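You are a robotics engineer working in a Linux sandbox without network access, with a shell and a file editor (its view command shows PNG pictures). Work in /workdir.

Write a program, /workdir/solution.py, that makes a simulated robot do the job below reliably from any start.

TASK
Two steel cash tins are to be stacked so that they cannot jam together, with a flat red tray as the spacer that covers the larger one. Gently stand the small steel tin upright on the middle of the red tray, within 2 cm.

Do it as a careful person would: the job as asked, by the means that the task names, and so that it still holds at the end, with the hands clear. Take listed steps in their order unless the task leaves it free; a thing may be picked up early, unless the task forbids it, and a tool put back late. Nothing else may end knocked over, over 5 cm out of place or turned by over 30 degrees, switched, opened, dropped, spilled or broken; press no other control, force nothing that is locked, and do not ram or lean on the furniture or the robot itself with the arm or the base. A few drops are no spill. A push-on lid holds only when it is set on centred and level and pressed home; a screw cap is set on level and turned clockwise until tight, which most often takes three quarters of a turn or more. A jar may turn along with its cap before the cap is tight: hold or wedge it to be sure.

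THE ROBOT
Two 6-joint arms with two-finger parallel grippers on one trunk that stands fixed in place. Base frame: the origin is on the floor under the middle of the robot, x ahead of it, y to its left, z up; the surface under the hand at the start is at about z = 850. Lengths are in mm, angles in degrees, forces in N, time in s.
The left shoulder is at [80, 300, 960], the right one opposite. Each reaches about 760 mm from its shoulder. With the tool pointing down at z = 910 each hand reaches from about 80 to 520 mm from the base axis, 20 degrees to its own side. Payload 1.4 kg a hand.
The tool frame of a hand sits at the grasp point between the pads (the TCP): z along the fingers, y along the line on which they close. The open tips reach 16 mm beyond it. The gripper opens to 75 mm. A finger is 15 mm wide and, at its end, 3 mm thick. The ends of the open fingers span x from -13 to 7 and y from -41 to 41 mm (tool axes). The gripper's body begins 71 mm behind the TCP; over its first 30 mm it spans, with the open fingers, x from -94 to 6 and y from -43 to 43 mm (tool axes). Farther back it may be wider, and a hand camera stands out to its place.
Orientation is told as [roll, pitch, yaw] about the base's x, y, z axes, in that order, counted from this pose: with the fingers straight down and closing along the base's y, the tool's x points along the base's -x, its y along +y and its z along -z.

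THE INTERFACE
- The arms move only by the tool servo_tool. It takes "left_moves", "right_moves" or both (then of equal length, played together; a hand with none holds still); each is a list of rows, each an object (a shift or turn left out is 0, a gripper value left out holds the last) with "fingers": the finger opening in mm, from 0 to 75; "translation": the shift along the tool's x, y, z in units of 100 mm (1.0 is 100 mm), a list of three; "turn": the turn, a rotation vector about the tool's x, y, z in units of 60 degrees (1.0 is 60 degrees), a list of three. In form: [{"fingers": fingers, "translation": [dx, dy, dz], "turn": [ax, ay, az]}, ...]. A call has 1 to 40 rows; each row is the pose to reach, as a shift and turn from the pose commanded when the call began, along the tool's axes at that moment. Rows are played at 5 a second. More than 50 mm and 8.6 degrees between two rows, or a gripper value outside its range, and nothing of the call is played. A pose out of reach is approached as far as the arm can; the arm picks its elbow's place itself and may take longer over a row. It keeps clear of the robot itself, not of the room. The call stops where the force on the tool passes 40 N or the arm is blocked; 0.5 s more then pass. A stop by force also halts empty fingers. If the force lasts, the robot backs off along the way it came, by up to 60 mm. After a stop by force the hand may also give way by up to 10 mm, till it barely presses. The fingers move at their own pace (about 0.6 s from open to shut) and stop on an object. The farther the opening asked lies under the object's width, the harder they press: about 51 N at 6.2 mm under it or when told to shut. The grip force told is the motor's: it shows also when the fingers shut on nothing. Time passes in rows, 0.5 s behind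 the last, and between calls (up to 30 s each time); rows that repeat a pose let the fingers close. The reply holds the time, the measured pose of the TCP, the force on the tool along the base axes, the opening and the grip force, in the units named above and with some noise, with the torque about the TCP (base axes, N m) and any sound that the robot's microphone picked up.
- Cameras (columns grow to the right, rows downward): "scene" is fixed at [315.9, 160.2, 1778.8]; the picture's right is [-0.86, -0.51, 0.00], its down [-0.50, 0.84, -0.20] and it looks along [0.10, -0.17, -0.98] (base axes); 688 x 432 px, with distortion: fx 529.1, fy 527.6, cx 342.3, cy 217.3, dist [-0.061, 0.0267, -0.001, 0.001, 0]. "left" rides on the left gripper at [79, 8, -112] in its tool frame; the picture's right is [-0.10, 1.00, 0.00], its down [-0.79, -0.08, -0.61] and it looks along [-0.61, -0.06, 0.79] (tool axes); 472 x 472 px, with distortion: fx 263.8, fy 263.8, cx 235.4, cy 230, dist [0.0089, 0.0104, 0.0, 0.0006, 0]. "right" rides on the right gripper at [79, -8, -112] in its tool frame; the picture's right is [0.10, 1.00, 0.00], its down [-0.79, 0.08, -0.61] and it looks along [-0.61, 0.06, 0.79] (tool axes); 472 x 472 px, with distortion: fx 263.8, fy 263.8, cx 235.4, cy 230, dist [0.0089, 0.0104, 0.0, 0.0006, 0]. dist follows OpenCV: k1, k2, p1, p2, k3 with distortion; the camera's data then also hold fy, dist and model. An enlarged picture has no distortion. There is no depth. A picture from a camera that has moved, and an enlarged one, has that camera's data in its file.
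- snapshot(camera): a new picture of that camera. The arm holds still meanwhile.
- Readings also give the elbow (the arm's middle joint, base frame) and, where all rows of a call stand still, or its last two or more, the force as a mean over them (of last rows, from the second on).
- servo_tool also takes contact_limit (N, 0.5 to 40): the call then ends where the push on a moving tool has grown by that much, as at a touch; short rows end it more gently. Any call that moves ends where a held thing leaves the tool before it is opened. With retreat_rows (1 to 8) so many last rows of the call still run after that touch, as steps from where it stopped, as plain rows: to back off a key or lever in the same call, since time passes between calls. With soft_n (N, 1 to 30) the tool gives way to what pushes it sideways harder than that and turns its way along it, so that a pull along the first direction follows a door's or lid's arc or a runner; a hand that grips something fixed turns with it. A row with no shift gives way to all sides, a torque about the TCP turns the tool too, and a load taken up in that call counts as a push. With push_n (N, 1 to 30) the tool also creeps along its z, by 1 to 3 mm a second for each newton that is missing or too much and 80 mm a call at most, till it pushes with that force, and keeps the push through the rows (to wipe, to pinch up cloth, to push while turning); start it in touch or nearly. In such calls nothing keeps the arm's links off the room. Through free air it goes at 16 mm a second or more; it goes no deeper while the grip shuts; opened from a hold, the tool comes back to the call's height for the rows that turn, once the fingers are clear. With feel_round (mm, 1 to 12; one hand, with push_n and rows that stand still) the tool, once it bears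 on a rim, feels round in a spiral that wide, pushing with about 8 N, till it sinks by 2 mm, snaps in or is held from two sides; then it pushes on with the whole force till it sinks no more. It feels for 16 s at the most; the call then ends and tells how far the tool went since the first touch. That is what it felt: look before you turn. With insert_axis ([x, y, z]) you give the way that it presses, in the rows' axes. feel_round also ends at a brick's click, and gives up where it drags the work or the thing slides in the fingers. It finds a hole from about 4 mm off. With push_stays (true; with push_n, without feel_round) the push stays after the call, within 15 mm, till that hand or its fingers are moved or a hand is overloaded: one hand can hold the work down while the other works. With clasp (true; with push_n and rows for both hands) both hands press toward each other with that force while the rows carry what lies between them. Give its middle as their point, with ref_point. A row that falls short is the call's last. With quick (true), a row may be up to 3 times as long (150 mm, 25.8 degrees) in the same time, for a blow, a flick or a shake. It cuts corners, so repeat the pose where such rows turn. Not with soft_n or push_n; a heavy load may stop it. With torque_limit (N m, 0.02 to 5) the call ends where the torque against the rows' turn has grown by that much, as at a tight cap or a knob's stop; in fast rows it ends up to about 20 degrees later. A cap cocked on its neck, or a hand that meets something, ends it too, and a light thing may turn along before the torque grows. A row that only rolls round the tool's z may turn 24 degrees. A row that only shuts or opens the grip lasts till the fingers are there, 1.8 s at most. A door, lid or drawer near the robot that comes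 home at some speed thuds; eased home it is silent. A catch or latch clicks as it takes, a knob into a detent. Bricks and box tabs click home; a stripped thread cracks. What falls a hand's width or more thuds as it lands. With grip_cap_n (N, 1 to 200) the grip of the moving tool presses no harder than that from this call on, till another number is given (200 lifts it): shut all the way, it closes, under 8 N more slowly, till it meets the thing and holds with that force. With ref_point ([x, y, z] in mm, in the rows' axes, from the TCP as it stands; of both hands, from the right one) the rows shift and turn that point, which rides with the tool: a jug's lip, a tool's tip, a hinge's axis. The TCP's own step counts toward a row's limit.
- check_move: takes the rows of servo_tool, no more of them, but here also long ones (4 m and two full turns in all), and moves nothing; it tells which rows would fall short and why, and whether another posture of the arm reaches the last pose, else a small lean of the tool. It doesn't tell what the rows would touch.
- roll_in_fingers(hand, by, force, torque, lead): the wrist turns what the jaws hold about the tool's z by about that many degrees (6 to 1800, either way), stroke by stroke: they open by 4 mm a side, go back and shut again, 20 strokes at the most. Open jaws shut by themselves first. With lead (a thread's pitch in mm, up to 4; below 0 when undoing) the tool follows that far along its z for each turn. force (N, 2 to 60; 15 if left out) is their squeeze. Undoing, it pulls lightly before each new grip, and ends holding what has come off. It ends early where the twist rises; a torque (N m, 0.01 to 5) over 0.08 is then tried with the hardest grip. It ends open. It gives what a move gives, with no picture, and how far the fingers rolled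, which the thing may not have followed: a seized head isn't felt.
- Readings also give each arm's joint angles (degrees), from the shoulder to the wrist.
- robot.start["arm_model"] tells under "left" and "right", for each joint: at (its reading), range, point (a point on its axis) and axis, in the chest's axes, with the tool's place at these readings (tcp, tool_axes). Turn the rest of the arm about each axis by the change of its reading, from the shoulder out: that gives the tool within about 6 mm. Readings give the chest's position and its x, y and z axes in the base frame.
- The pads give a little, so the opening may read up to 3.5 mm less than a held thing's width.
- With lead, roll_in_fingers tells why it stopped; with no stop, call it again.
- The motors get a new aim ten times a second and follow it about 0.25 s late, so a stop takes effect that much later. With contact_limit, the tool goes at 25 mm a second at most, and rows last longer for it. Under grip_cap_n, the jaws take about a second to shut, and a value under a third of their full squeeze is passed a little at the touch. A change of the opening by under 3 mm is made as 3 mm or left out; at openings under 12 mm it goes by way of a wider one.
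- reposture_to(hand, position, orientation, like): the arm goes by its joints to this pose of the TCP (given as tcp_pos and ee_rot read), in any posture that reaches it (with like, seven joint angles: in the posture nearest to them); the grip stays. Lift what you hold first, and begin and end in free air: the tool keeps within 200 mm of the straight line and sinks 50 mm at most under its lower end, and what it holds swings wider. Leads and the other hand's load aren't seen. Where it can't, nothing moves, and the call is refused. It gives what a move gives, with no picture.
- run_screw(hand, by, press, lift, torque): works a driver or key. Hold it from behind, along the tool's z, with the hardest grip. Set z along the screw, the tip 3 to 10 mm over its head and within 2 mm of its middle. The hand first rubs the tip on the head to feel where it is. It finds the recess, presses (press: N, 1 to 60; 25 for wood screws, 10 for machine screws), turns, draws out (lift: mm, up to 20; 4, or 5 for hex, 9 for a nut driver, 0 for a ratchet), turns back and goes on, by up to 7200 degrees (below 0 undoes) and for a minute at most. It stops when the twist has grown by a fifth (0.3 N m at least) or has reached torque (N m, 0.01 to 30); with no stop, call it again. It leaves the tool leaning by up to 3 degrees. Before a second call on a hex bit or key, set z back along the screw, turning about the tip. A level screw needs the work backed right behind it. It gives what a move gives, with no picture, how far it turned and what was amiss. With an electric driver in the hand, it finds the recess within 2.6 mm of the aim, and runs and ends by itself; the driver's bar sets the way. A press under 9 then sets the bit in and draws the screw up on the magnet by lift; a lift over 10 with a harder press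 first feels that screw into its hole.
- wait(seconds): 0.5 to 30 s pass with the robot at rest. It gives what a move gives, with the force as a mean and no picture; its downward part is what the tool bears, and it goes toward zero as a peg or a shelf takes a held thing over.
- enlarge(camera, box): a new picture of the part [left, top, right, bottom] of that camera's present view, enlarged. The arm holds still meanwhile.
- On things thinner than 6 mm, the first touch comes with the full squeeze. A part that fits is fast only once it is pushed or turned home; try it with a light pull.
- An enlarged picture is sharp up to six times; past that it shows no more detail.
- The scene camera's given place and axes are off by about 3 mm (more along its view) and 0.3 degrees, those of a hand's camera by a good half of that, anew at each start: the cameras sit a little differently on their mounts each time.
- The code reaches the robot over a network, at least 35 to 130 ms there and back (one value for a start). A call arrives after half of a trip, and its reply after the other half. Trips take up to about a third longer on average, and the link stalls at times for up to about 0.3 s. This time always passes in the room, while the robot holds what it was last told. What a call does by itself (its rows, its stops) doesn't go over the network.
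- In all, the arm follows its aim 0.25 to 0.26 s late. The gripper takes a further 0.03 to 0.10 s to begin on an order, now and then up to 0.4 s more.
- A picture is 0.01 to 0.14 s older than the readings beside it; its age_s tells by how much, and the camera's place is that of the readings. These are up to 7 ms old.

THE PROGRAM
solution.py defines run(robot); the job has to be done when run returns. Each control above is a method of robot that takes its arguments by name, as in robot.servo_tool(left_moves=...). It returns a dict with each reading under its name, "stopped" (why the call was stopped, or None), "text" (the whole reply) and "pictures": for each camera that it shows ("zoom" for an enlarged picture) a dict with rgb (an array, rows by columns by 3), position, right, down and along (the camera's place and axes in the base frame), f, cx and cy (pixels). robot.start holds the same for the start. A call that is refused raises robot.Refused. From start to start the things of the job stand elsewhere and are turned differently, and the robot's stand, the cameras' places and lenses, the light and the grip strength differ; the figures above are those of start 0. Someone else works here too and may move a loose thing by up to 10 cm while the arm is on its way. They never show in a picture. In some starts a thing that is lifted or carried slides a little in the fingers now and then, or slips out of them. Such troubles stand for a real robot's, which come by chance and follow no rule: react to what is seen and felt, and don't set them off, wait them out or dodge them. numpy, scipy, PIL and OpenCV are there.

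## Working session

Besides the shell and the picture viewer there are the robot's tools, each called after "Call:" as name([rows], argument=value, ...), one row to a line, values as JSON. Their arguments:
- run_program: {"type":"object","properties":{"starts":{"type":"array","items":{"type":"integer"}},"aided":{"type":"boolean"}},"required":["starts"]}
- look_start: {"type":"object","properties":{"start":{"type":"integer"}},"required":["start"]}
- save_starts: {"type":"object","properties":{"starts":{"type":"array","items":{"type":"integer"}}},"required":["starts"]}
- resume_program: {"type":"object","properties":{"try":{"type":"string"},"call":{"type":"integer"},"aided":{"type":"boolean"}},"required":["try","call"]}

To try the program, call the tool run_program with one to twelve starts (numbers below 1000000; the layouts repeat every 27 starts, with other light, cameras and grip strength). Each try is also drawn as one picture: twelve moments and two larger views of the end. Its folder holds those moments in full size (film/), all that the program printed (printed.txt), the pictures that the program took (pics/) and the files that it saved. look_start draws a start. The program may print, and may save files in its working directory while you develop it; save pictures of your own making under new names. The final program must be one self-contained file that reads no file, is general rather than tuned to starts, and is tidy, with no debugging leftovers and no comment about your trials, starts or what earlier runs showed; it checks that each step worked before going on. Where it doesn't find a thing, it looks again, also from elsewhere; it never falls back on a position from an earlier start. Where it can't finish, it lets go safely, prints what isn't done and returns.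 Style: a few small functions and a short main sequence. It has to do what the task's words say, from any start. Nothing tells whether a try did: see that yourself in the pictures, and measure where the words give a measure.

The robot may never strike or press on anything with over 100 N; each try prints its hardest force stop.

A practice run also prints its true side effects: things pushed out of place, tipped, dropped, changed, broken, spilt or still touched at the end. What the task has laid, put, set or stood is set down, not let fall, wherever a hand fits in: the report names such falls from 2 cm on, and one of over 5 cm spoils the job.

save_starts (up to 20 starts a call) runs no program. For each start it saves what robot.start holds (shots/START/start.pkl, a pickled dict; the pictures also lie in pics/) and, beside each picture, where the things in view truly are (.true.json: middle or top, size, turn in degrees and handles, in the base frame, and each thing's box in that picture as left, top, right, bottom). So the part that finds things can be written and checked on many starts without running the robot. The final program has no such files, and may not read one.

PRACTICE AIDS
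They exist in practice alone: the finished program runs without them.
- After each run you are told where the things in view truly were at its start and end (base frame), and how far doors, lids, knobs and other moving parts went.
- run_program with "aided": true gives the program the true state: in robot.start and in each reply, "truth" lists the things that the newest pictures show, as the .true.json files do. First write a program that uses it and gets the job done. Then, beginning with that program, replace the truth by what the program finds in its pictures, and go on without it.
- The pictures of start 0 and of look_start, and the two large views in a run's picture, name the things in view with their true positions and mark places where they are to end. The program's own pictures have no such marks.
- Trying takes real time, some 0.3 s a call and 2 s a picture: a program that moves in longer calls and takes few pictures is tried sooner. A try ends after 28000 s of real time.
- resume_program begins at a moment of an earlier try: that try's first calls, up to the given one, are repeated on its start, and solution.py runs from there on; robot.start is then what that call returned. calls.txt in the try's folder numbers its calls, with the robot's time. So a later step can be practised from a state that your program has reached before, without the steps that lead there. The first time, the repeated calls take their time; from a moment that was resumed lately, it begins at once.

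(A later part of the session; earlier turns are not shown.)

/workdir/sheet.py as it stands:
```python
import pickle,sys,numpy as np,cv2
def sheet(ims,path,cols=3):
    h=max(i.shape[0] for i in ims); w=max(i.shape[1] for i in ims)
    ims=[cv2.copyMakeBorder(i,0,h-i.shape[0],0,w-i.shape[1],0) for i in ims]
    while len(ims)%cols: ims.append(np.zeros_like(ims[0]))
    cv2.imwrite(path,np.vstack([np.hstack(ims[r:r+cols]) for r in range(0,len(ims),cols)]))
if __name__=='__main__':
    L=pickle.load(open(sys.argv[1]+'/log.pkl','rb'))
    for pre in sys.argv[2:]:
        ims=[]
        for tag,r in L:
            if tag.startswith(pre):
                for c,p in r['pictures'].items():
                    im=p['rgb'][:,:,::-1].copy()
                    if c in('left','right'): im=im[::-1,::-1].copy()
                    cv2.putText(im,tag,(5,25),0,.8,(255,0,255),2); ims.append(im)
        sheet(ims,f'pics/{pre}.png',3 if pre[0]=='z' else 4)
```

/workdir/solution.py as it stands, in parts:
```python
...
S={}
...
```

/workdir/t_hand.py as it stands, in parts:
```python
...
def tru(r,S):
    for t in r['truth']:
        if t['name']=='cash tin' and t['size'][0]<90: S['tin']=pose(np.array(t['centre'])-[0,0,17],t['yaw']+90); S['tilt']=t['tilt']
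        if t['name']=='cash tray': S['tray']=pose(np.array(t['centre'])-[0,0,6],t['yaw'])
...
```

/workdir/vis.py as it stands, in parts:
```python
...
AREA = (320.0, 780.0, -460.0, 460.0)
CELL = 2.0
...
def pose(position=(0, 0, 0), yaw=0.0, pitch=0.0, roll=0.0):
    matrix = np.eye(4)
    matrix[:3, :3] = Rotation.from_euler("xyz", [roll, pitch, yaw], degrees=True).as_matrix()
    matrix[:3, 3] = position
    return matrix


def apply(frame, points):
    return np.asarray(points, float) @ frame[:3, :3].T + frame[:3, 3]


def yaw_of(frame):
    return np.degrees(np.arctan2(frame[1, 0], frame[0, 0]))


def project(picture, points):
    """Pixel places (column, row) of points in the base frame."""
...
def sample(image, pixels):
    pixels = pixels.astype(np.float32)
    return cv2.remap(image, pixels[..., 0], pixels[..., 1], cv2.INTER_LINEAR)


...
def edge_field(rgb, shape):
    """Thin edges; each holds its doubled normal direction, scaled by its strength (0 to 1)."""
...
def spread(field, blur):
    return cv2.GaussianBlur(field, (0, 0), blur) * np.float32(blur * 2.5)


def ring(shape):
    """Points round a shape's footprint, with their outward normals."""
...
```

```bash
cd /workdir && ls -la && cat vis.py && cat t_hand.py && cat solution.py
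```

```text
total 76
drwxr-xr-x  6 agent agent 4096 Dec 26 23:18 .
drwxr-xr-x 22 root  root  4096 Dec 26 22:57 ..
-rw-r--r--  1 agent agent  636 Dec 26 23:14 errs.py
-rw-r--r--  1 agent agent 1696 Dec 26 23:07 kin.py
-rw-r--r--  1 agent agent  379 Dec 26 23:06 mont.py
drwxr-xr-x  2 agent agent 4096 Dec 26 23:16 pics
drwxr-xr-x 15 agent agent 4096 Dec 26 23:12 runs
-rw-r--r--  1 agent agent  850 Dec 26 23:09 sheet.py
drwxr-xr-x 29 agent agent 4096 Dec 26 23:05 shots
-rw-r--r--  1 agent agent 4482 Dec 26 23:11 solution.py
drwxr-xr-x  3 agent agent 4096 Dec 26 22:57 start0
-rw-r--r--  1 agent agent  738 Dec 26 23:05 summ.py
-rw-r--r--  1 agent agent 1096 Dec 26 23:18 t_cal.py
-rw-r--r--  1 agent agent 2329 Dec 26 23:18 t_hand.py
-rw-r--r--  1 agent agent  426 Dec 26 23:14 v1.py
-rw-r--r--  1 agent agent  617 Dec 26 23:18 v2.py
-rw-r--r--  1 agent agent 7073 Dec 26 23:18 vis.py
from collections import namedtuple

import cv2
import numpy as np
from scipy.spatial.transform import Rotation

Shape = namedtuple("Shape", "length width height corner bevel red")
TIN = Shape(68.0, 84.0, 34.0, 6.0, 0.4, False)
TRAY = Shape(160.0, 110.0, 12.0, 11.0, 0.6, True)
COUNTER_Z = 850.0
TRAY_FLOOR = 4.0
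TRAY_Z = COUNTER_Z + 34.0
AREA = (320.0, 780.0, -460.0, 460.0)
CELL = 2.0
UP = np.array([0.0, 0.0, 1.0])


def pose(position=(0, 0, 0), yaw=0.0, pitch=0.0, roll=0.0):
    matrix = np.eye(4)
    matrix[:3, :3] = Rotation.from_euler("xyz", [roll, pitch, yaw], degrees=True).as_matrix()
    matrix[:3, 3] = position
    return matrix


def apply(frame, points):
    return np.asarray(points, float) @ frame[:3, :3].T + frame[:3, 3]


def yaw_of(frame):
    return np.degrees(np.arctan2(frame[1, 0], frame[0, 0]))


def project(picture, points):
    """Pixel places (column, row) of points in the base frame."""
    rays = points - picture["position"]
    depth = np.maximum(rays @ picture["along"], 1.0)
    x, y = rays @ picture["right"] / depth, rays @ picture["down"] / depth
    k1, k2, p1, p2, k3 = picture.get("dist", np.zeros(5))
    r2 = np.minimum(x * x + y * y, 2.0)
    radial = 1 + r2 * (k1 + r2 * (k2 + r2 * k3))
    u = x * radial + 2 * p1 * x * y + p2 * (r2 + 2 * x * x)
    v = y * radial + 2 * p2 * x * y + p1 * (r2 + 2 * y * y)
    return np.stack([u * picture["f"] + picture["cx"], v * picture.get("fy", picture["f"]) + picture["cy"]], -1)


def sample(image, pixels):
    pixels = pixels.astype(np.float32)
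    return cv2.remap(image, pixels[..., 0], pixels[..., 1], cv2.INTER_LINEAR)


def red_mask(rgb):
    """1 on the largest red patch of a picture, with its holes filled."""
    r, g, b = np.moveaxis(cv2.GaussianBlur(rgb.astype(np.float32), (0, 0), 0.8), -1, 0)
    red = np.uint8(r - g - 1.5 * np.abs(g - b) > 0.2 * (r + 25))
    patches = cv2.findContours(red, cv2.RETR_EXTERNAL, cv2.CHAIN_APPROX_SIMPLE)[0]
    largest = sorted(patches, key=cv2.contourArea)[-1:]
    return cv2.drawContours(np.zeros(red.shape, np.float32), largest, -1, 1, cv2.FILLED)


def edge_field(rgb, shape):
    """Thin edges; each holds its doubled normal direction, scaled by its strength (0 to 1)."""
    if shape.red:
        image = cv2.GaussianBlur(red_mask(rgb), (0, 0), 1.0)[..., None]
    else:
        image = np.log(cv2.GaussianBlur(rgb.astype(np.float32), (0, 0), 0.8) + 20)
    tensor = ((np.gradient(image, axis=1) + 1j * np.gradient(image, axis=0)) ** 2).mean(-1)
    size, normal = np.sqrt(np.abs(tensor)).astype(np.float32), np.angle(tensor) / 2
    grid = np.dstack(np.meshgrid(np.arange(size.shape[1]), np.arange(size.shape[0])))
    step = np.dstack([np.cos(normal), np.sin(normal)])
    ridge = (size >= sample(size, grid + step)) & (size > sample(size, grid - step))
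    weight = ridge * np.clip((size - 0.01) / 0.04, 0, 1)
    return (weight[..., None] * np.dstack([np.cos(2 * normal), np.sin(2 * normal)])).astype(np.float32)


def spread(field, blur):
    return cv2.GaussianBlur(field, (0, 0), blur) * np.float32(blur * 2.5)


def ring(shape):
    """Points round a shape's footprint, with their outward normals."""
    a, b, r = shape.length / 2, shape.width / 2, shape.corner
    points, normals = [], []
    for k in range(4):
        turn = pose(yaw=90 * k)
        out, half = (a, b) if k % 2 == 0 else (b, a)
        side = [[out, t, 0] for t in np.linspace(r - half, half - r, int(half / 2.5))]
        points += [*apply(turn, side), apply(turn, [out - 0.29 * r, half - 0.29 * r, 0])]
        normals += [turn[:3, 0]] * len(side) + [apply(turn, [0.707, 0.707, 0])]
    return np.array(points), np.array(normals)


def outline(shape, eye):
    """The edges seen from eye, in the shape's own frame: points, directions, and which lie behind the rim."""
    foot, normals = ring(shape)
    foot = foot - shape.bevel * normals
    along = np.cross(UP, normals)
    facing = np.sum((eye - foot) * normals, 1) > 0
    top = ~facing if shape.red else np.ones_like(facing)
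    points = [foot[top] + (shape.height - shape.bevel) * UP, foot[facing] + shape.bevel * UP]
    directions = [along[top], along[facing]]
    if eye[2] < np.linalg.norm(eye[:2]):
        bearing = np.angle((foot - eye)[:, :2] @ [1, 1j] / -(eye[:2] @ [1, 1j]))
        heights = np.arange(5, shape.height - 3, 4)[:, None]
        for flank in (bearing.argmin(), bearing.argmax()):
            points.append(foot[flank] + shape.bevel * normals[flank] + heights * UP)
            directions.append(np.ones_like(heights) * UP)
    points = np.vstack(points)
    return points, np.vstack(directions), np.isin(np.arange(len(points)), np.flatnonzero(~facing[top]))


def fit(picture, shape, guess, sigma, pivot=None, hidden=None):
    """The pose near guess whose outline lies best on the picture's edges, and how well (0 to 1).

    sigma holds the expected errors: three shifts, then three turns about pivot, in the base axes.
    hidden holds the corners of a thing that stands in front.
    """
    pivot = guess[:3, 3] if pivot is None else pivot
    visible = np.ones(picture["rgb"].shape[:2], np.float32)
    if hidden is not None:
        hull = cv2.convexHull(project(picture, hidden).astype(np.int32))
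        visible = cv2.erode(cv2.fillConvexPoly(visible, hull, 0), np.ones((7, 7)))
    field = edge_field(picture["rgb"], shape) * visible[..., None]

    def poses(trials):
        change = np.tile(np.eye(4), (len(trials), 1, 1))
        change[:, :3, :3] = Rotation.from_rotvec((trials * sigma)[:, 3:], degrees=True).as_matrix()
        change[:, :3, 3] = pivot + (trials * sigma)[:, :3] - change[:, :3, :3] @ pivot
        return change @ guess

    def match(frames, edges):
        """How well each frame fits; the first says which edges are in view."""
        eyes = np.linalg.inv(frames)[:, :3] @ np.append(picture["position"], 1)
        points, directions, behind = outline(shape, eyes[0])
        turns = frames[:, :3, :3].transpose(0, 2, 1)
        placed = points @ turns + frames[:, None, :3, 3]
        pixels = project(picture, placed)
        tangent = (project(picture, placed + directions @ turns) - pixels) @ [1, 1j]
        agreement = np.clip(-(sample(edges, pixels) @ [1, 1j] * np.exp(-2j * np.angle(tangent))).real, 0, 1)
        agreement[:, behind] *= np.clip((eyes[:, 2:] - shape.height) / 8, 0.5, 1)
        weights = np.sqrt(np.abs(tangent[0])) * sample(visible, pixels[:1])[0]
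        return agreement @ weights / max(weights.sum(), 30)

    rng = np.random.default_rng(0)
    trials = np.vstack([np.zeros(6), rng.normal(size=(4000, 6)) * 1.3])
    for blur in (8, 6, 4.5, 3.2, 2.3, 1.7, 1.3):
        edges = spread(field, blur)
        for _ in range(4):
            merit = match(poses(trials), edges) - 0.004 * np.sum(trials ** 2, 1)
            best = trials[np.argsort(-merit)[:80]]
            parents = best[rng.integers(len(best), size=(3, 600))]
            trials = np.vstack([best, parents[0] + 0.6 * (parents[1] - parents[2])])
    found = poses(best[:10].mean(0)[None])
    return found[0], match(found, edges)[0]
import pickle,glob,sys,time,numpy as np,cv2
from vis import *
from sheet import sheet
np.set_printoptions(precision=1,suppress=True,linewidth=200)
DOWN=pose(pitch=180)
def tool(r,h):
    a=r[h+'_ee_rot']; return pose(r[h+'_tcp_pos'],a[2],a[1],a[0])@DOWN
def eul(M): return Rotation.from_matrix(M[:3,:3]).as_euler('xyz',degrees=True)
def draw(im,p,shape,P,col):
    pts,_,_=outline(shape,apply(np.linalg.inv(P),p['position']))
    for u,v in project(p,apply(P,pts)): cv2.circle(im,(int(round(u)),int(round(v))),1,col,-1)
def tru(r,S):
    for t in r['truth']:
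        if t['name']=='cash tin' and t['size'][0]<90: S['tin']=pose(np.array(t['centre'])-[0,0,17],t['yaw']+90); S['tilt']=t['tilt']
        if t['name']=='cash tray': S['tray']=pose(np.array(t['centre'])-[0,0,6],t['yaw'])
SIG=np.array([6,8,6,3,3,3.])
if __name__=='__main__':
  ims=[]
  for d in sorted(glob.glob('runs/004_*')):
    L=pickle.load(open(d+'/log.pkl','rb')); S={}; tru(L[0][1],S)
    for i,(tag,r) in enumerate(L):
        if tag not in('h_stand','h_hover','h_down','h_pre','h_carry'): continue
        h,p=list(r['pictures'].items())[0]; T=tool(L[i-1][1],h); tru(r,S); side=1 if h=='left' else -1
        im=p['rgb'][:,:,::-1].copy(); t0=time.time()
        if tag in('h_stand','h_hover','h_down'):
            P,sc=fit(p,TIN,S['tin'],SIG,T[:3,3])
            E=S['tin']@np.linalg.inv(P)
            print(d[9:],tag,'%.2f'%sc,'tcp err',apply(E,T[:3,3])-T[:3,3],'rot',eul(E),'%.1fs'%(time.time()-t0))
            draw(im,p,TIN,P,(0,255,0))
        else:
            G=pose([0,side*40.5,32],pitch=-45)@DOWN
            P,sc=fit(p,TIN,T@np.linalg.inv(G),np.array([5,3,5,3,4,2.]),T[:3,3])
            f=ring(TIN)[0]
            Y,sy=fit(p,TRAY,S['tray'],SIG,T[:3,3],apply(P,np.vstack([f,f+[0,0,34]])))
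            rel=np.linalg.inv(Y)@P; trel=np.linalg.inv(S['tray'])@S['tin']
            print(d[9:],tag,'%.2f %.2f'%(sc,sy),'rel err',apply(rel,[0,0,17])-apply(trel,[0,0,17]),'rot',eul(rel),'true yaw %.0f tilt'%yaw_of(trel),S['tilt'],'tcp in tin',(np.linalg.inv(P)@T)[:3,3])
            draw(im,p,TIN,P,(0,255,0)); draw(im,p,TRAY,Y,(255,255,0))
        im=im[::-1,::-1][150:].copy(); cv2.putText(im,f'{d[14:]} {tag}',(5,25),0,.8,(255,0,255),2); ims.append(im)
  sheet(ims[:20],'pics/a.png',5);sheet(ims[20:40],'pics/b.png',5);sheet(ims[40:],'pics/c.png',5)
import numpy as np, pickle
from scipy.spatial.transform import Rotation as Rot
DOWN=np.diag([-1.,1,-1])
LOG=[]
def rot(axis,deg): return Rot.from_rotvec(np.asarray(axis,float)*np.radians(deg)).as_matrix()
def tool_axes(az,tilt): return rot([0,0,1],az)@rot([0,1,0],-tilt)@DOWN
def project(pic,P):
    d=np.atleast_2d(P)-pic['position']; z=d@pic['along']
    return np.c_[d@pic['right']/z*pic['f']+pic['cx'],d@pic['down']/z*pic['f']+pic['cy']]
class Arm:
    def __init__(s,robot,hand,r): s.robot=robot; s.hand=hand; s.r=r; s.cp=s.p; s.cR=s.R
    @property
    def p(s): return np.array(s.r[s.hand+'_tcp_pos'])
    @property
    def R(s): return Rot.from_euler('xyz',s.r[s.hand+'_ee_rot'],degrees=True).as_matrix()@DOWN
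    def row(s,p,R): return {'translation':list(s.cR.T@(p-s.cp)/100),'turn':list(np.degrees(Rot.from_matrix(s.cR.T@R).as_rotvec())/60)}
    def move(s,p=None,R=None,fingers=None,step=25,tag='',rest=1,**kw):
        p=s.cp if p is None else np.array(p,float); R=s.cR if R is None else R
        t=s.cR.T@(p-s.cp); w=np.degrees(Rot.from_matrix(s.cR.T@R).as_rotvec())
        n=int(min(36,max(1,np.ceil(max(np.linalg.norm(t)/step,np.linalg.norm(w)/6)))))
        rows=[{'translation':list(t*k/100),'turn':list(w*k/60)} for k in list(np.arange(1,n+1)/n)+[1]*rest]
        if fingers is not None:
            for r in rows: r['fingers']=fingers
        s.r=s.robot.servo_tool(**{s.hand+'_moves':rows},**kw)
        s.cp,s.cR=p,R
        h=s.hand
        print(tag,'cmd',p.round(1),'off',(s.p-p).round(1),s.r[h+'_ee_rot'],'F',s.r[h+'_force'],s.r.get(h+'_mean force'),'w',s.r[h+'_width'],s.r[h+'_grasp_force'],'t',s.r['time'],s.r['stopped'] or '')
        extra=[l for l in s.r['text'].split('\n') if not l.startswith(('left','right','time','chest'))]
        if extra: print('   !!',extra)
        LOG.append((tag,s.r))
        return s.r
S={}
def note(r):
    T=r['truth']
    for t in T:
        if t['name']=='cash tin' and t['size'][0]<90: S['tin']=t
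        if t['name']=='cash tray': S['tray']=t
    print('      ',[(k,t['centre'],t['yaw'],t['tilt']) for k,t in S.items()])
def zoom(robot,c,tag,half=70):
    u,v=project(robot.start['pictures']['scene'],c)[0]
    r=robot.enlarge(camera='scene',box=[max(0,int(u-half)),max(0,int(v-half)),int(u+half),min(432,int(v+half))])
    LOG.append((tag,r)); return r
def snap(robot,cam,tag):
    r=robot.snapshot(camera=cam); LOG.append((tag,r)); note(r)
    return r
def run(robot):
    LOG.append(('start',robot.start)); note(robot.start)
    try: job(robot)
    finally: pickle.dump(LOG,open('log.pkl','wb'))
def job(robot):
    tin=np.array(S['tin']['centre']); tray=np.array(S['tray']['centre'])
    zoom(robot,tin,'z_tin',60)
    hand,side=('left',1) if tray[1]>60 else ('right',-1)
    a=Arm(robot,hand,robot.start); tilt=45
    a.move(a.p+[0,0,70],tag='up')
    def grasp():
        az=(S['tin']['yaw']+90+90)%180-90
        Rz=rot([0,0,1],az)
        return np.array(S['tin']['centre'])+Rz@[0,side*40.5,13],tool_axes(az,tilt),Rz
    g,R,Rz=grasp()
    print(robot.check_move(**{hand+'_moves':[a.row(g,R),a.row(g+[250,0,0],R),a.row(g,tool_axes(130,45))]}))
    a.move(g+Rz@[-70,0,80],R,fingers=44,tag='stand',rest=3)
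    snap(robot,hand,'h_stand')
    for k in range(3):
        g,R,Rz=grasp()
        a.move(g+Rz@[-10,0,45],R,tag='hover',rest=3)
        snap(robot,hand,'h_hover')
        if np.linalg.norm(grasp()[0]-g)<3: break
    a.move(g,R,step=8,tag='down',rest=3)
    snap(robot,hand,'h_down')
    a.move(fingers=0,tag='grip',rest=2)
    snap(robot,hand,'h_grip')
    z0=a.p[2]
    a.move(g+[0,0,65],R,step=12,tag='lift',rest=3)
    snap(robot,hand,'h_lift')
    def goal():
        Rz=rot([0,0,1],(S['tray']['yaw']+90)%180-90)
        return np.r_[S['tray']['centre'][:2],z0+38]+Rz@[0,side*40.5,0],Rz@tool_axes(0,tilt)
    q,R=goal()
    a.move(q+[-50,0,35],R,step=20,tag='pre',rest=3)
    snap(robot,hand,'h_pre')
    q,R=goal()
    a.move(q+[0,0,25],R,step=12,tag='carry',rest=3)
    snap(robot,hand,'h_carry')
    a.move(q+[0,0,9],R,step=5,tag='lower',rest=2)
    for dz in (6,3,0,-3,-6,-9,-12):
        a.move(q+[0,0,dz],R,step=3,tag='lower%d'%dz,rest=2)
        if dz in (3,-9): snap(robot,hand,'h_lower')
        if a.r[hand+'_force'][2]>15: break
    a.move(fingers=16,tag='open')
    snap(robot,hand,'h_open')
    a.move(q+[0,0,50],R,step=12,tag='off')
    a.move(q+[-150,side*60,70],R,tag='off2')
    snap(robot,hand,'h_off'); snap(robot,'scene','s_end'); zoom(robot,S['tray']['centre'],'z_end',80)
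```

```bash
cd /workdir && cat kin.py && cat sheet.py && ls runs runs/004_start1 runs/004_start1/pics | head -80; nproc
```

```text
import numpy as np, pickle
from scipy.spatial.transform import Rotation as Rot
from scipy.optimize import least_squares
DOWN=np.diag([-1.,1,-1])
def rot(axis,deg): return Rot.from_rotvec(np.asarray(axis,float)*np.radians(deg)).as_matrix()
def tool_axes(az,tilt): return rot([0,0,1],az)@rot([0,1,0],-tilt)@DOWN
def fk(m,q,chest):
    R=np.eye(3);t=np.zeros(3);pts=[]
    for a,p,q0,qi in zip(m['axis'],m['point'],m['at'],q):
        p=np.array(p);pts.append(R@p+t+chest)
        Ri=rot(a,qi-q0); t=t+R@(p-Ri@p); R=R@Ri
    return R@m['tcp']+t+chest, R@np.array(m['tool_axes']).T, pts
def ik(m,p,R,chest,q0=None):
    lo,hi=np.array(m['range']).T; free=hi>lo
    q=np.array(m['at'] if q0 is None else q0,float)
    def res(x):
        q[free]=x; pp,RR,_=fk(m,q,chest)
        return np.r_[pp-p,200*Rot.from_matrix(RR@R.T).as_rotvec()]
    s=least_squares(res,q[free],bounds=(lo[free],hi[free]),max_nfev=40)
    q[free]=s.x
    return q.copy(),np.linalg.norm(s.fun)
if __name__=='__main__':
    s=pickle.load(open('shots/0/start.pkl','rb')); ch=np.array(s['chest position'])
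    np.set_printoptions(precision=0,suppress=True,linewidth=200)
    for tin in [(510,10),(510,-40),(510,-90),(510,-140),(460,10),(460,-90),(460,-140),(460,-190)]:
        tray=(tin[0]+40,tin[1]+190)
        print('tin',tin)
        for hand,side in (('left',1),('right',-1)):
            m=s['arm_model'][hand]
            for tilt in (30,40,50,60):
                out=[]
                for c,z in ((tin,880),(tin,945),(tray,945)):
                    q,e=ik(m,np.array([c[0],c[1]+side*41,z]),tool_axes(0,tilt),ch)
                    out.append(f'{q[[0,1,3,4,5,6]]} e{e:.0f}')
                print('  ',hand,tilt,*out)
import pickle,sys,numpy as np,cv2
def sheet(ims,path,cols=3):
    h=max(i.shape[0] for i in ims); w=max(i.shape[1] for i in ims)
    ims=[cv2.copyMakeBorder(i,0,h-i.shape[0],0,w-i.shape[1],0) for i in ims]
    while len(ims)%cols: ims.append(np.zeros_like(ims[0]))
    cv2.imwrite(path,np.vstack([np.hstack(ims[r:r+cols]) for r in range(0,len(ims),cols)]))
if __name__=='__main__':
    L=pickle.load(open(sys.argv[1]+'/log.pkl','rb'))
    for pre in sys.argv[2:]:
        ims=[]
        for tag,r in L:
            if tag.startswith(pre):
                for c,p in r['pictures'].items():
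                    im=p['rgb'][:,:,::-1].copy()
                    if c in('left','right'): im=im[::-1,::-1].copy()
                    cv2.putText(im,tag,(5,25),0,.8,(255,0,255),2); ims.append(im)
        sheet(ims,f'pics/{pre}.png',3 if pre[0]=='z' else 4)
runs:
003_start0
004_start1
004_start10
004_start12
004_start13
004_start15
004_start16
004_start25
004_start26
004_start3
004_start7
004_start8
004_start9

runs/004_start1:
calls.txt
film
film.png
log.pkl
pics
printed.txt
solution.py

runs/004_start1/pics:
000_left.json
000_left.png
000_right.json
000_right.png
000_scene.json
000_scene.png
001_zoom.json
001_zoom.png
005_left.json
005_left.png
008_left.json
008_left.png
010_left.json
010_left.png
012_left.json
012_left.png
015_left.json
015_left.png
017_left.json
017_left.png
020_left.json
020_left.png
024_left.json
024_left.png
030_left.json
030_left.png
034_left.json
034_left.png
037_left.json
037_left.png
038_scene.json
038_scene.png
039_zoom.json
039_zoom.png
2
```

```bash
cd /workdir && python t_hand.py
```

```text
start1 h_stand 0.81 tcp err [-5.6  5.8 -3.1] rot [0.3 0.2 0.6] 0.4s
start1 h_hover 0.69 tcp err [-2.4  0.6 -6.5] rot [ 0.2 -0.5  0.3] 0.3s
start1 h_down 0.62 tcp err [-2.7 -1.2 -4.8] rot [1.8 0.2 1.2] 0.3s
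start1 h_pre 0.74 0.85 rel err [-1.8  0.1  0.2] rot [0.7 2.8 2.6] true yaw 2 tilt 3 tcp in tin [-1.2 37.6 30.6]
start1 h_carry 0.70 0.90 rel err [ 1.3  0.5 -0.2] rot [-1.7  0.6  1.5] true yaw 2 tilt 2 tcp in tin [-2.2 38.2 30.8]
start10 h_stand 0.69 tcp err [-5.9 10.9 -5.5] rot [ 3.4 -0.2 -1. ] 0.3s
start10 h_hover 0.70 tcp err [-3.9  5.5 -7.7] rot [ 3.2 -0.3 -1.1] 0.3s
start10 h_down 0.57 tcp err [-3.1  3.3 -6.8] rot [4.3 0.1 1.4] 0.3s
start10 h_pre 0.75 0.86 rel err [-2.9 -0.3  1.1] rot [4.1 2.2 1.2] true yaw 1 tilt 5 tcp in tin [-2.9 40.  29. ]
start10 h_carry 0.66 0.83 rel err [ 6.   3.4 -1.9] rot [-1.2 -2.1  1.2] true yaw 1 tilt 4 tcp in tin [-2.6 40.5 28.8]
start12 h_stand 0.67 tcp err [  0.2  16.8 -12.9] rot [ 0.7  2.7 -0.5] 0.3s
start12 h_hover 0.63 tcp err [ -0.2  12.3 -12.6] rot [1.4 2.9 0.6] 0.3s
start12 h_down 0.58 tcp err [  4.7  11.7 -13.4] rot [ 1.7  3.1 -1.9] 0.3s
start12 h_pre 0.71 0.84 rel err [-3.  -0.3  0.5] rot [ 0.8 -0.4  0.8] true yaw 1 tilt 1 tcp in tin [ 3.8 39.8 24.6]
start12 h_carry 0.65 0.90 rel err [ 3.9 -0.6  1.1] rot [-0.3 -9.4  1.3] true yaw 1 tilt 6 tcp in tin [ 3.6 40.9 30.5]
start13 h_stand 0.66 tcp err [ 2.9 12.8 -9.8] rot [0.5 2.3 1.6] 0.3s
start13 h_hover 0.63 tcp err [  4.6   6.6 -11.8] rot [1.4 1.8 2.8] 0.3s
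start13 h_down 0.63 tcp err [  6.    8.6 -11.7] rot [1.2 2.3 2.2] 0.3s
start13 h_pre 0.67 0.83 rel err [-2.2 -0.2  1.1] rot [-1.3  0.3  0.8] true yaw 2 tilt 2 tcp in tin [ 7.3 42.1 25. ]
start13 h_carry 0.66 0.88 rel err [-4.2 -2.7  2.5] rot [ 0.4 -2.1  0.6] true yaw 2 tilt 2 tcp in tin [ 7.3 41.9 24.4]
start15 h_stand 0.71 tcp err [-3.8  3.8 -0.8] rot [ 2.9 -2.5 -2.8] 0.3s
start15 h_hover 0.72 tcp err [-2.3  0.8 -1.4] rot [ 3.2 -2.4 -3.4] 0.3s
start15 h_down 0.70 tcp err [-2.5 -1.  -0.2] rot [ 4.5 -1.8 -0.6] 0.3s
start15 h_pre 0.71 0.87 rel err [-1.  -1.2  0.5] rot [ 5.1  2.2 -1.1] true yaw -2 tilt 6 tcp in tin [-1.2 39.2 36.6]
start15 h_carry 0.70 0.88 rel err [2.5 0.1 0. ] rot [ 4.8  2.5 -1.3] true yaw -2 tilt 6 tcp in tin [-0.8 39.2 36.3]
start16 h_stand 0.77 tcp err [-4.2 -3.1 -9.7] rot [-2.6  1.2 -1. ] 0.3s
start16 h_hover 0.76 tcp err [ -4.3  -4.2 -10.1] rot [-0.5  1.6 -1.4] 0.3s
start16 h_down 0.73 tcp err [-0.8 -2.2 -8.8] rot [-2.1  2.7 -0.7] 0.3s
start16 h_pre 0.58 0.81 rel err [-2.2  0.2 -3.1] rot [-5.   3.   0.4] true yaw 1 tilt 4 tcp in tin [ -2.2 -41.   30. ]
start16 h_carry 0.66 0.65 rel err [5.1 5.5 9.4] rot [ -9.2 -19.9   1.8] true yaw 0 tilt 5 tcp in tin [  0.3 -42.1  33.2]
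start25 h_stand 0.72 tcp err [-3.5  7.3 -6.4] rot [ 1.1  0.5 -1.2] 0.4s
start25 h_hover 0.69 tcp err [ 1.   0.5 -8.2] rot [ 2.4 -0.3  0.3] 0.3s
start25 h_down 0.60 tcp err [ 3.6  2.2 -7.6] rot [ 2.   0.7 -1.2] 0.3s
start25 h_pre 0.64 0.84 rel err [-0.6 -1.9  0.7] rot [2.6 1.2 0.3] true yaw -1 tilt 3 tcp in tin [ 2.8 41.3 30.4]
start25 h_carry 0.68 0.85 rel err [ 2.1 -0.2 -0.5] rot [ 1.3  0.4 -0.8] true yaw -1 tilt 2 tcp in tin [ 3.2 39.7 29.9]
start26 h_stand 0.79 tcp err [ -6.4  -7.1 -13.9] rot [-3.6  2.8  1.3] 0.3s
start26 h_hover 0.66 tcp err [ -7.7  -5.3 -11.5] rot [-3.3  3.2 -0.3] 0.3s
start26 h_down 0.64 tcp err [ -5.3  -6.7 -12.5] rot [-3.   4.3 -0.6] 0.4s
start26 h_pre 0.70 0.85 rel err [-3.5  1.5  0.7] rot [-6.  -5.5  2. ] true yaw 3 tilt 5 tcp in tin [  0.6 -41.9  25.4]
start26 h_carry 0.71 0.79 rel err [4.1 5.9 9.3] rot [-12.   -9.1   2.9] true yaw 2 tilt 5 tcp in tin [  1.1 -40.9  24.9]
start3 h_stand 0.73 tcp err [-7.4 -3.5 -0.3] rot [-6.9 -1.6  1.2] 0.3s
start3 h_hover 0.71 tcp err [-4.6 -7.2  0.6] rot [-5.8 -1.8  2. ] 0.3s
start3 h_down 0.74 tcp err [-5.9 -5.4  1.8] rot [-5.7 -1.5  4.5] 0.3s
start3 h_pre 0.52 0.86 rel err [-14.7 199.6  50.6] rot [0.2 3.9 1.8] true yaw 2 tilt 0 tcp in tin [ 2.  28.5 39.8]
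start3 h_carry 0.31 0.93 rel err [ 41.5 190.1  40.7] rot [-2.7 -0.5  2.6] true yaw 2 tilt 0 tcp in tin [-1.4 41.3 42.9]
start7 h_stand 0.70 tcp err [-2.3  2.2  1.4] rot [-2.6 -0.9 -0.6] 0.3s
start7 h_hover 0.64 tcp err [ 2.3 -0.4 -0.1] rot [-3.1 -1.3 -1. ] 0.3s
start7 h_down 0.60 tcp err [ 1.9 -1.9  1.6] rot [-1.5 -0.8  0. ] 0.3s
start7 h_pre 0.73 0.84 rel err [-2.2  0.1  0.8] rot [-1.2  1.4  0.8] true yaw 0 tilt 2 tcp in tin [ 3.2 41.1 36.3]
start7 h_carry 0.67 0.91 rel err [-0.2  0.2 -0.5] rot [-3.  -0.4  0.1] true yaw 0 tilt 2 tcp in tin [ 2.3 41.4 36.6]
start8 h_stand 0.73 tcp err [-8.5  0.5  8.3] rot [ 3.9 -2.1 -1.2] 0.4s
start8 h_hover 0.73 tcp err [-7.5  1.8  8.7] rot [ 3.8 -1.2 -1.6] 0.3s
start8 h_down 0.77 tcp err [-7.7  1.3  8.9] rot [ 3.6 -0.9 -1.4] 0.3s
start8 h_pre 0.71 0.82 rel err [ 0.1  1.2 -0.7] rot [3.2 2.3 0. ] true yaw -1 tilt 4 tcp in tin [ -7.2 -42.4  44.5]
start8 h_carry 0.68 0.81 rel err [ 2.5  2.9 -0.3] rot [ 1.   2.2 -0.7] true yaw -1 tilt 4 tcp in tin [ -8.1 -43.2  43.9]
start9 h_stand 0.80 tcp err [-4.7 -2.8 -5.3] rot [-2.2 -0.3 -0.8] 0.3s
start9 h_hover 0.70 tcp err [-3.8 -1.7 -4.4] rot [-1.5  1.2 -1.5] 0.3s
start9 h_down 0.75 tcp err [-1.  -1.  -5.6] rot [-2.   1.7 -0.6] 0.3s
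start9 h_pre 0.72 0.82 rel err [-1.3  1.6  0.4] rot [-3.3 -0.2  0.2] true yaw 1 tilt 3 tcp in tin [ -0.4 -40.8  29.9]
start9 h_carry 0.66 0.84 rel err [ 6.6  0.6 -0.8] rot [-2.2 -1.1 -0.1] true yaw 0 tilt 3 tcp in tin [ -1.4 -40.3  29.9]
```

```bash
cd /workdir && cat > t_top.py <<'E'
import pickle,json,numpy as np,cv2
from vis import *
from sheet import sheet
def top_view(picture,z):
    x,y=np.meshgrid(np.arange(AREA[0],AREA[1],CELL),np.arange(AREA[2],AREA[3],CELL))
    return sample(picture['rgb'],project(picture,np.dstack([x,y,np.full_like(x,z)])))
if __name__=='__main__':
    ims=[]
    for n in range(0,27,1):
        s=pickle.load(open(f'shots/{n}/start.pkl','rb'))
        im=top_view(s['pictures']['scene'],884)[:,:,::-1].copy()
        cv2.putText(im,str(n),(5,25),0,.8,(255,0,255),2); ims.append(im)
    sheet(ims[:14],'pics/a.png',7); sheet(ims[14:],'pics/b.png',7)
E
python t_top.py
```

```text
(no output)
```

View /workdir/pics/a.png

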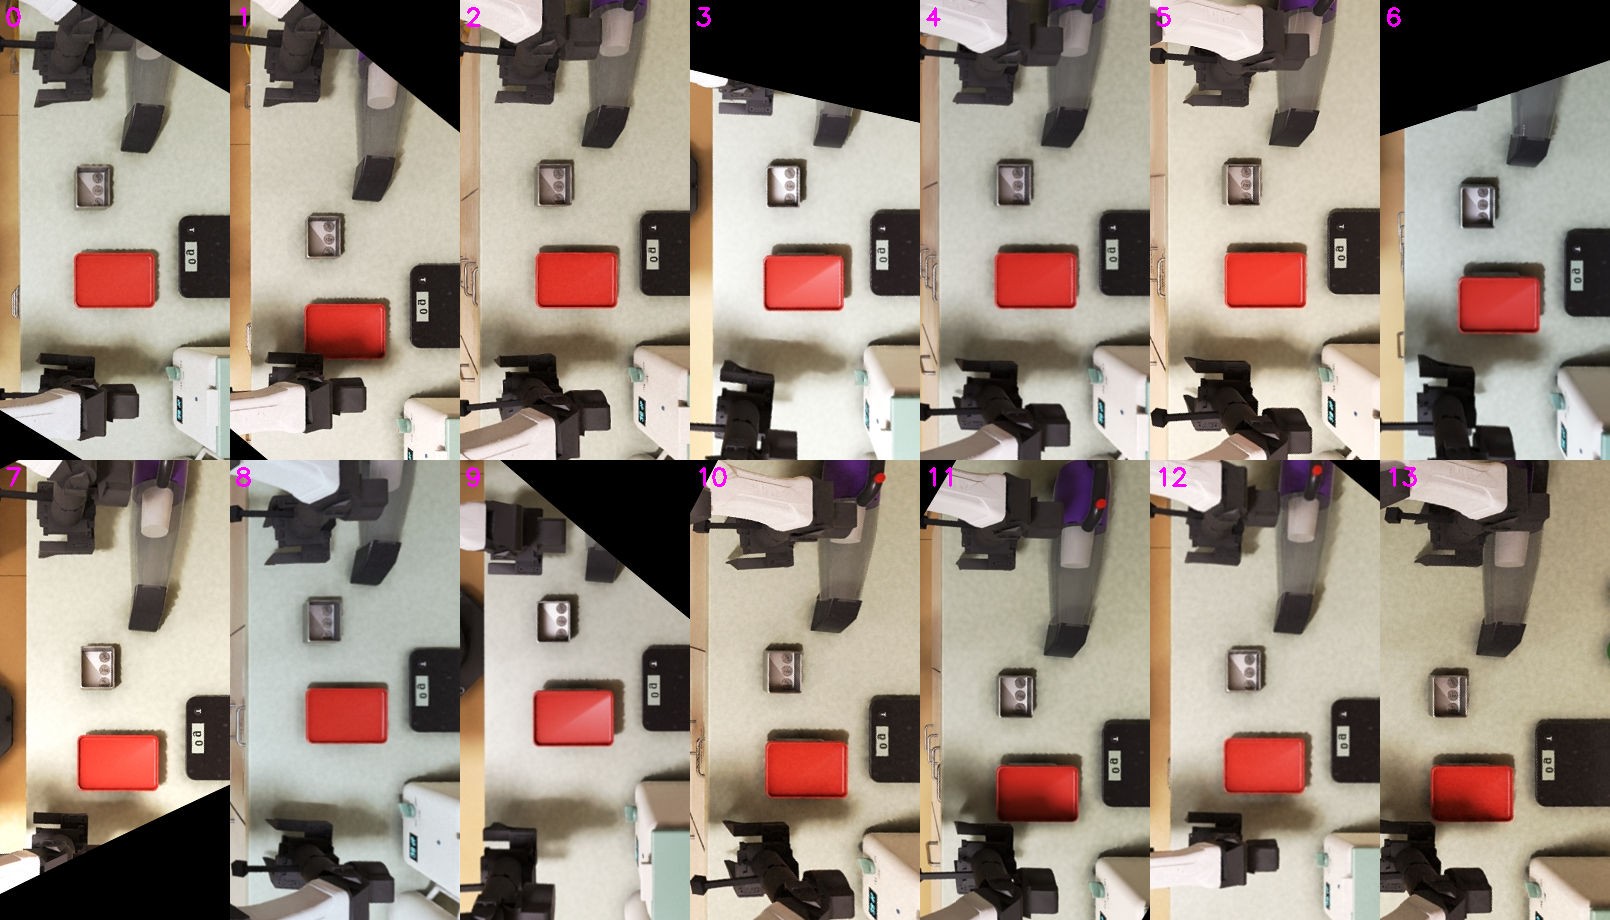

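```bash
cd /workdir && cat >> vis.py <<'E'


def search(picture, shape, z):
    """The level pose, with its foot at height z, where the picture best shows the shape's rim."""
    x, y = np.meshgrid(np.arange(*AREA[:2], CELL), np.arange(*AREA[2:], CELL))
    plane = np.dstack([x, y, np.full_like(x, z + shape.height)])
    edges = spread(edge_field(sample(picture["rgb"], project(picture, plane)), shape), 1.3) @ [1, 1j]
    points, _ = ring(shape)
    sides = np.split(points, np.flatnonzero(np.isclose(np.abs(ring(shape)[1][:, 0]), 0.707)) + 1)[:4]
    half = int(shape.length / CELL)
    best = (-1.0, None)
    for yaw in range(-90, 90, 5):
        across = (edges * np.exp(-2j * np.radians(yaw))).real.astype(np.float32)
        score = np.ones_like(across)
        for k, side in enumerate(sides):
            kernel = np.zeros((2 * half + 1, 2 * half + 1), np.float32)
            columns, rows = np.rint(apply(pose(yaw=yaw), side)[:, :2] / CELL + half).astype(int).T
            kernel[rows, columns] = 1 / len(side)
            score *= 0.1 + cv2.filter2D(np.clip(across * (-1) ** k, 0, 1), -1, kernel, borderType=cv2.BORDER_CONSTANT)
        cell = np.unravel_index(score.argmax(), score.shape)
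        if score[cell] > best[0]:
            best = score[cell], pose([x[cell], y[cell], z], yaw), score
    return best
E
cat > t_search.py <<'E'
import pickle,json,time,numpy as np,cv2
from vis import *
from t_hand import tru,eul
np.set_printoptions(precision=1,suppress=True,linewidth=200)
for n in range(27):
    s=pickle.load(open(f'shots/{n}/start.pkl','rb')); S={}
    tru({'truth':json.load(open(f'shots/{n}/pics/000_scene.true.json'))['things']},S)
    p=s['pictures']['scene']; out=[]
    for k,sh,z in(('tin',TIN,850),('tray',TRAY,884)):
        t=time.time(); sc,P,_=search(p,sh,z); t=time.time()-t
        out.append(f"{k} {sc**.25:.2f} {(P-S[k])[:2,3]} {yaw_of(P):.0f} {t:.1f}s")
        if k=='tin':
            q=dict(p); q['rgb']=p['rgb'].copy(); u,v=project(p,S[k][:3,3]+[0,0,20]).astype(int)
            m=np.zeros(q['rgb'].shape[:2],np.uint8); cv2.circle(m,(int(u),int(v)),33,1,-1); q['rgb']=cv2.inpaint(q['rgb'],m,3,cv2.INPAINT_TELEA)
            sc,P,_=search(q,sh,z); out.append(f"second {sc**.25:.2f} {(P-S[k])[:2,3]}")
    print(n,*out,sep=' | ')
E
python t_search.py
```

```text
0 | tin 0.94 [-2.  0.] 0 0.7s | second 0.71 [ 50. 424.] | tray 0.97 [-6.  0.] 0 0.8s
1 | tin 0.91 [-8.  0.] 0 0.6s | second 0.67 [ 44. 314.] | tray 0.85 [-4.  0.] 0 0.8s
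2 | tin 0.91 [ 2. -4.] 0 0.6s | second 0.67 [  54. -292.] | tray 0.88 [-2. -2.] 0 0.8s
3 | tin 0.80 [  8. -10.] 0 0.6s | second 0.71 [  94. -120.] | tray 0.91 [-4.  0.] 0 0.8s
4 | tin 0.90 [ 0. -4.] 0 0.6s | second 0.59 [ 72. 480.] | tray 0.82 [-4. -2.] 0 0.8s
5 | tin 0.88 [-6. -2.] 0 0.6s | second 0.52 [  96. -112.] | tray 0.95 [-6. -4.] 0 0.8s
6 | tin 0.88 [ 0. -8.] 0 0.7s | second 0.57 [-110.  390.] | tray 0.73 [ 4. -6.] 0 0.8s
7 | tin 0.92 [ 6. -2.] 0 0.7s | second 0.69 [  34. -286.] | tray 0.90 [ 4. -6.] 0 0.8s
8 | tin 0.88 [-4. -2.] 0 0.6s | second 0.55 [-120.  460.] | tray 0.87 [-4. -2.] 0 0.7s
9 | tin 0.79 [ 12. -10.] 0 0.6s | second 0.75 [ -22. -170.] | tray 0.85 [-4.  2.] 0 0.7s
10 | tin 0.91 [-4.  2.] 0 0.6s | second 0.62 [ 100. -108.] | tray 0.80 [-4.  4.] 0 0.7s
11 | tin 0.89 [4. 2.] 0 0.6s | second 0.61 [ 124. -296.] | tray 0.84 [0. 2.] 0 0.7s
12 | tin 0.87 [ 0. -2.] 0 0.6s | second 0.70 [ 30. 360.] | tray 0.81 [-4.  0.] 0 0.7s
13 | tin 0.87 [2. 2.] 0 0.6s | second 0.66 [ 110. -294.] | tray 0.77 [-2.  2.] 0 0.8s
14 | tin 0.88 [-8. -2.] 0 0.7s | second 0.74 [  92. -344.] | tray 0.82 [-4.  0.] 0 0.7s
15 | tin 0.88 [2. 0.] 0 0.6s | second 0.66 [126. 454.] | tray 0.88 [-2.  0.] 0 0.8s
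16 | tin 0.81 [-12.  12.] 0 0.6s | second 0.63 [  98. -102.] | tray 0.93 [-6.  6.] 0 0.7s
17 | tin 0.91 [6. 2.] 0 0.6s | second 0.69 [ 102. -110.] | tray 0.89 [4. 4.] 0 0.8s
18 | tin 0.93 [ 8. -6.] 0 0.6s | second 0.67 [ 132. -244.] | tray 0.84 [ 4. -4.] 0 0.8s
19 | tin 0.85 [-6.  0.] 0 0.7s | second 0.62 [  96. -110.] | tray 0.86 [-4.  0.] 0 0.8s
20 | tin 0.86 [0. 4.] 0 0.6s | second 0.52 [ 104. -108.] | tray 0.84 [0. 4.] 0 0.7s
21 | tin 0.89 [2. 0.] 0 0.6s | second 0.54 [ 44. 278.] | tray 0.96 [-2.  2.] 0 0.7s
22 | tin 0.86 [-8. -4.] 0 0.7s | second 0.54 [-124. -148.] | tray 0.83 [-4. -4.] 0 0.7s
23 | tin 0.90 [2. 2.] 0 0.6s | second 0.79 [  86. -244.] | tray 0.93 [2. 2.] 0 0.8s
24 | tin 0.87 [ 4. -4.] 0 0.6s | second 0.54 [ 118. -328.] | tray 0.86 [ 0. -2.] 0 0.7s
25 | tin 0.84 [4. 6.] 0 0.6s | second 0.67 [  98. -300.] | tray 0.94 [2. 0.] 0 0.8s
26 | tin 0.85 [-2.  2.] 0 0.7s | second 0.60 [ 112. -214.] | tray 0.85 [-2. -2.] 0 0.8s
```

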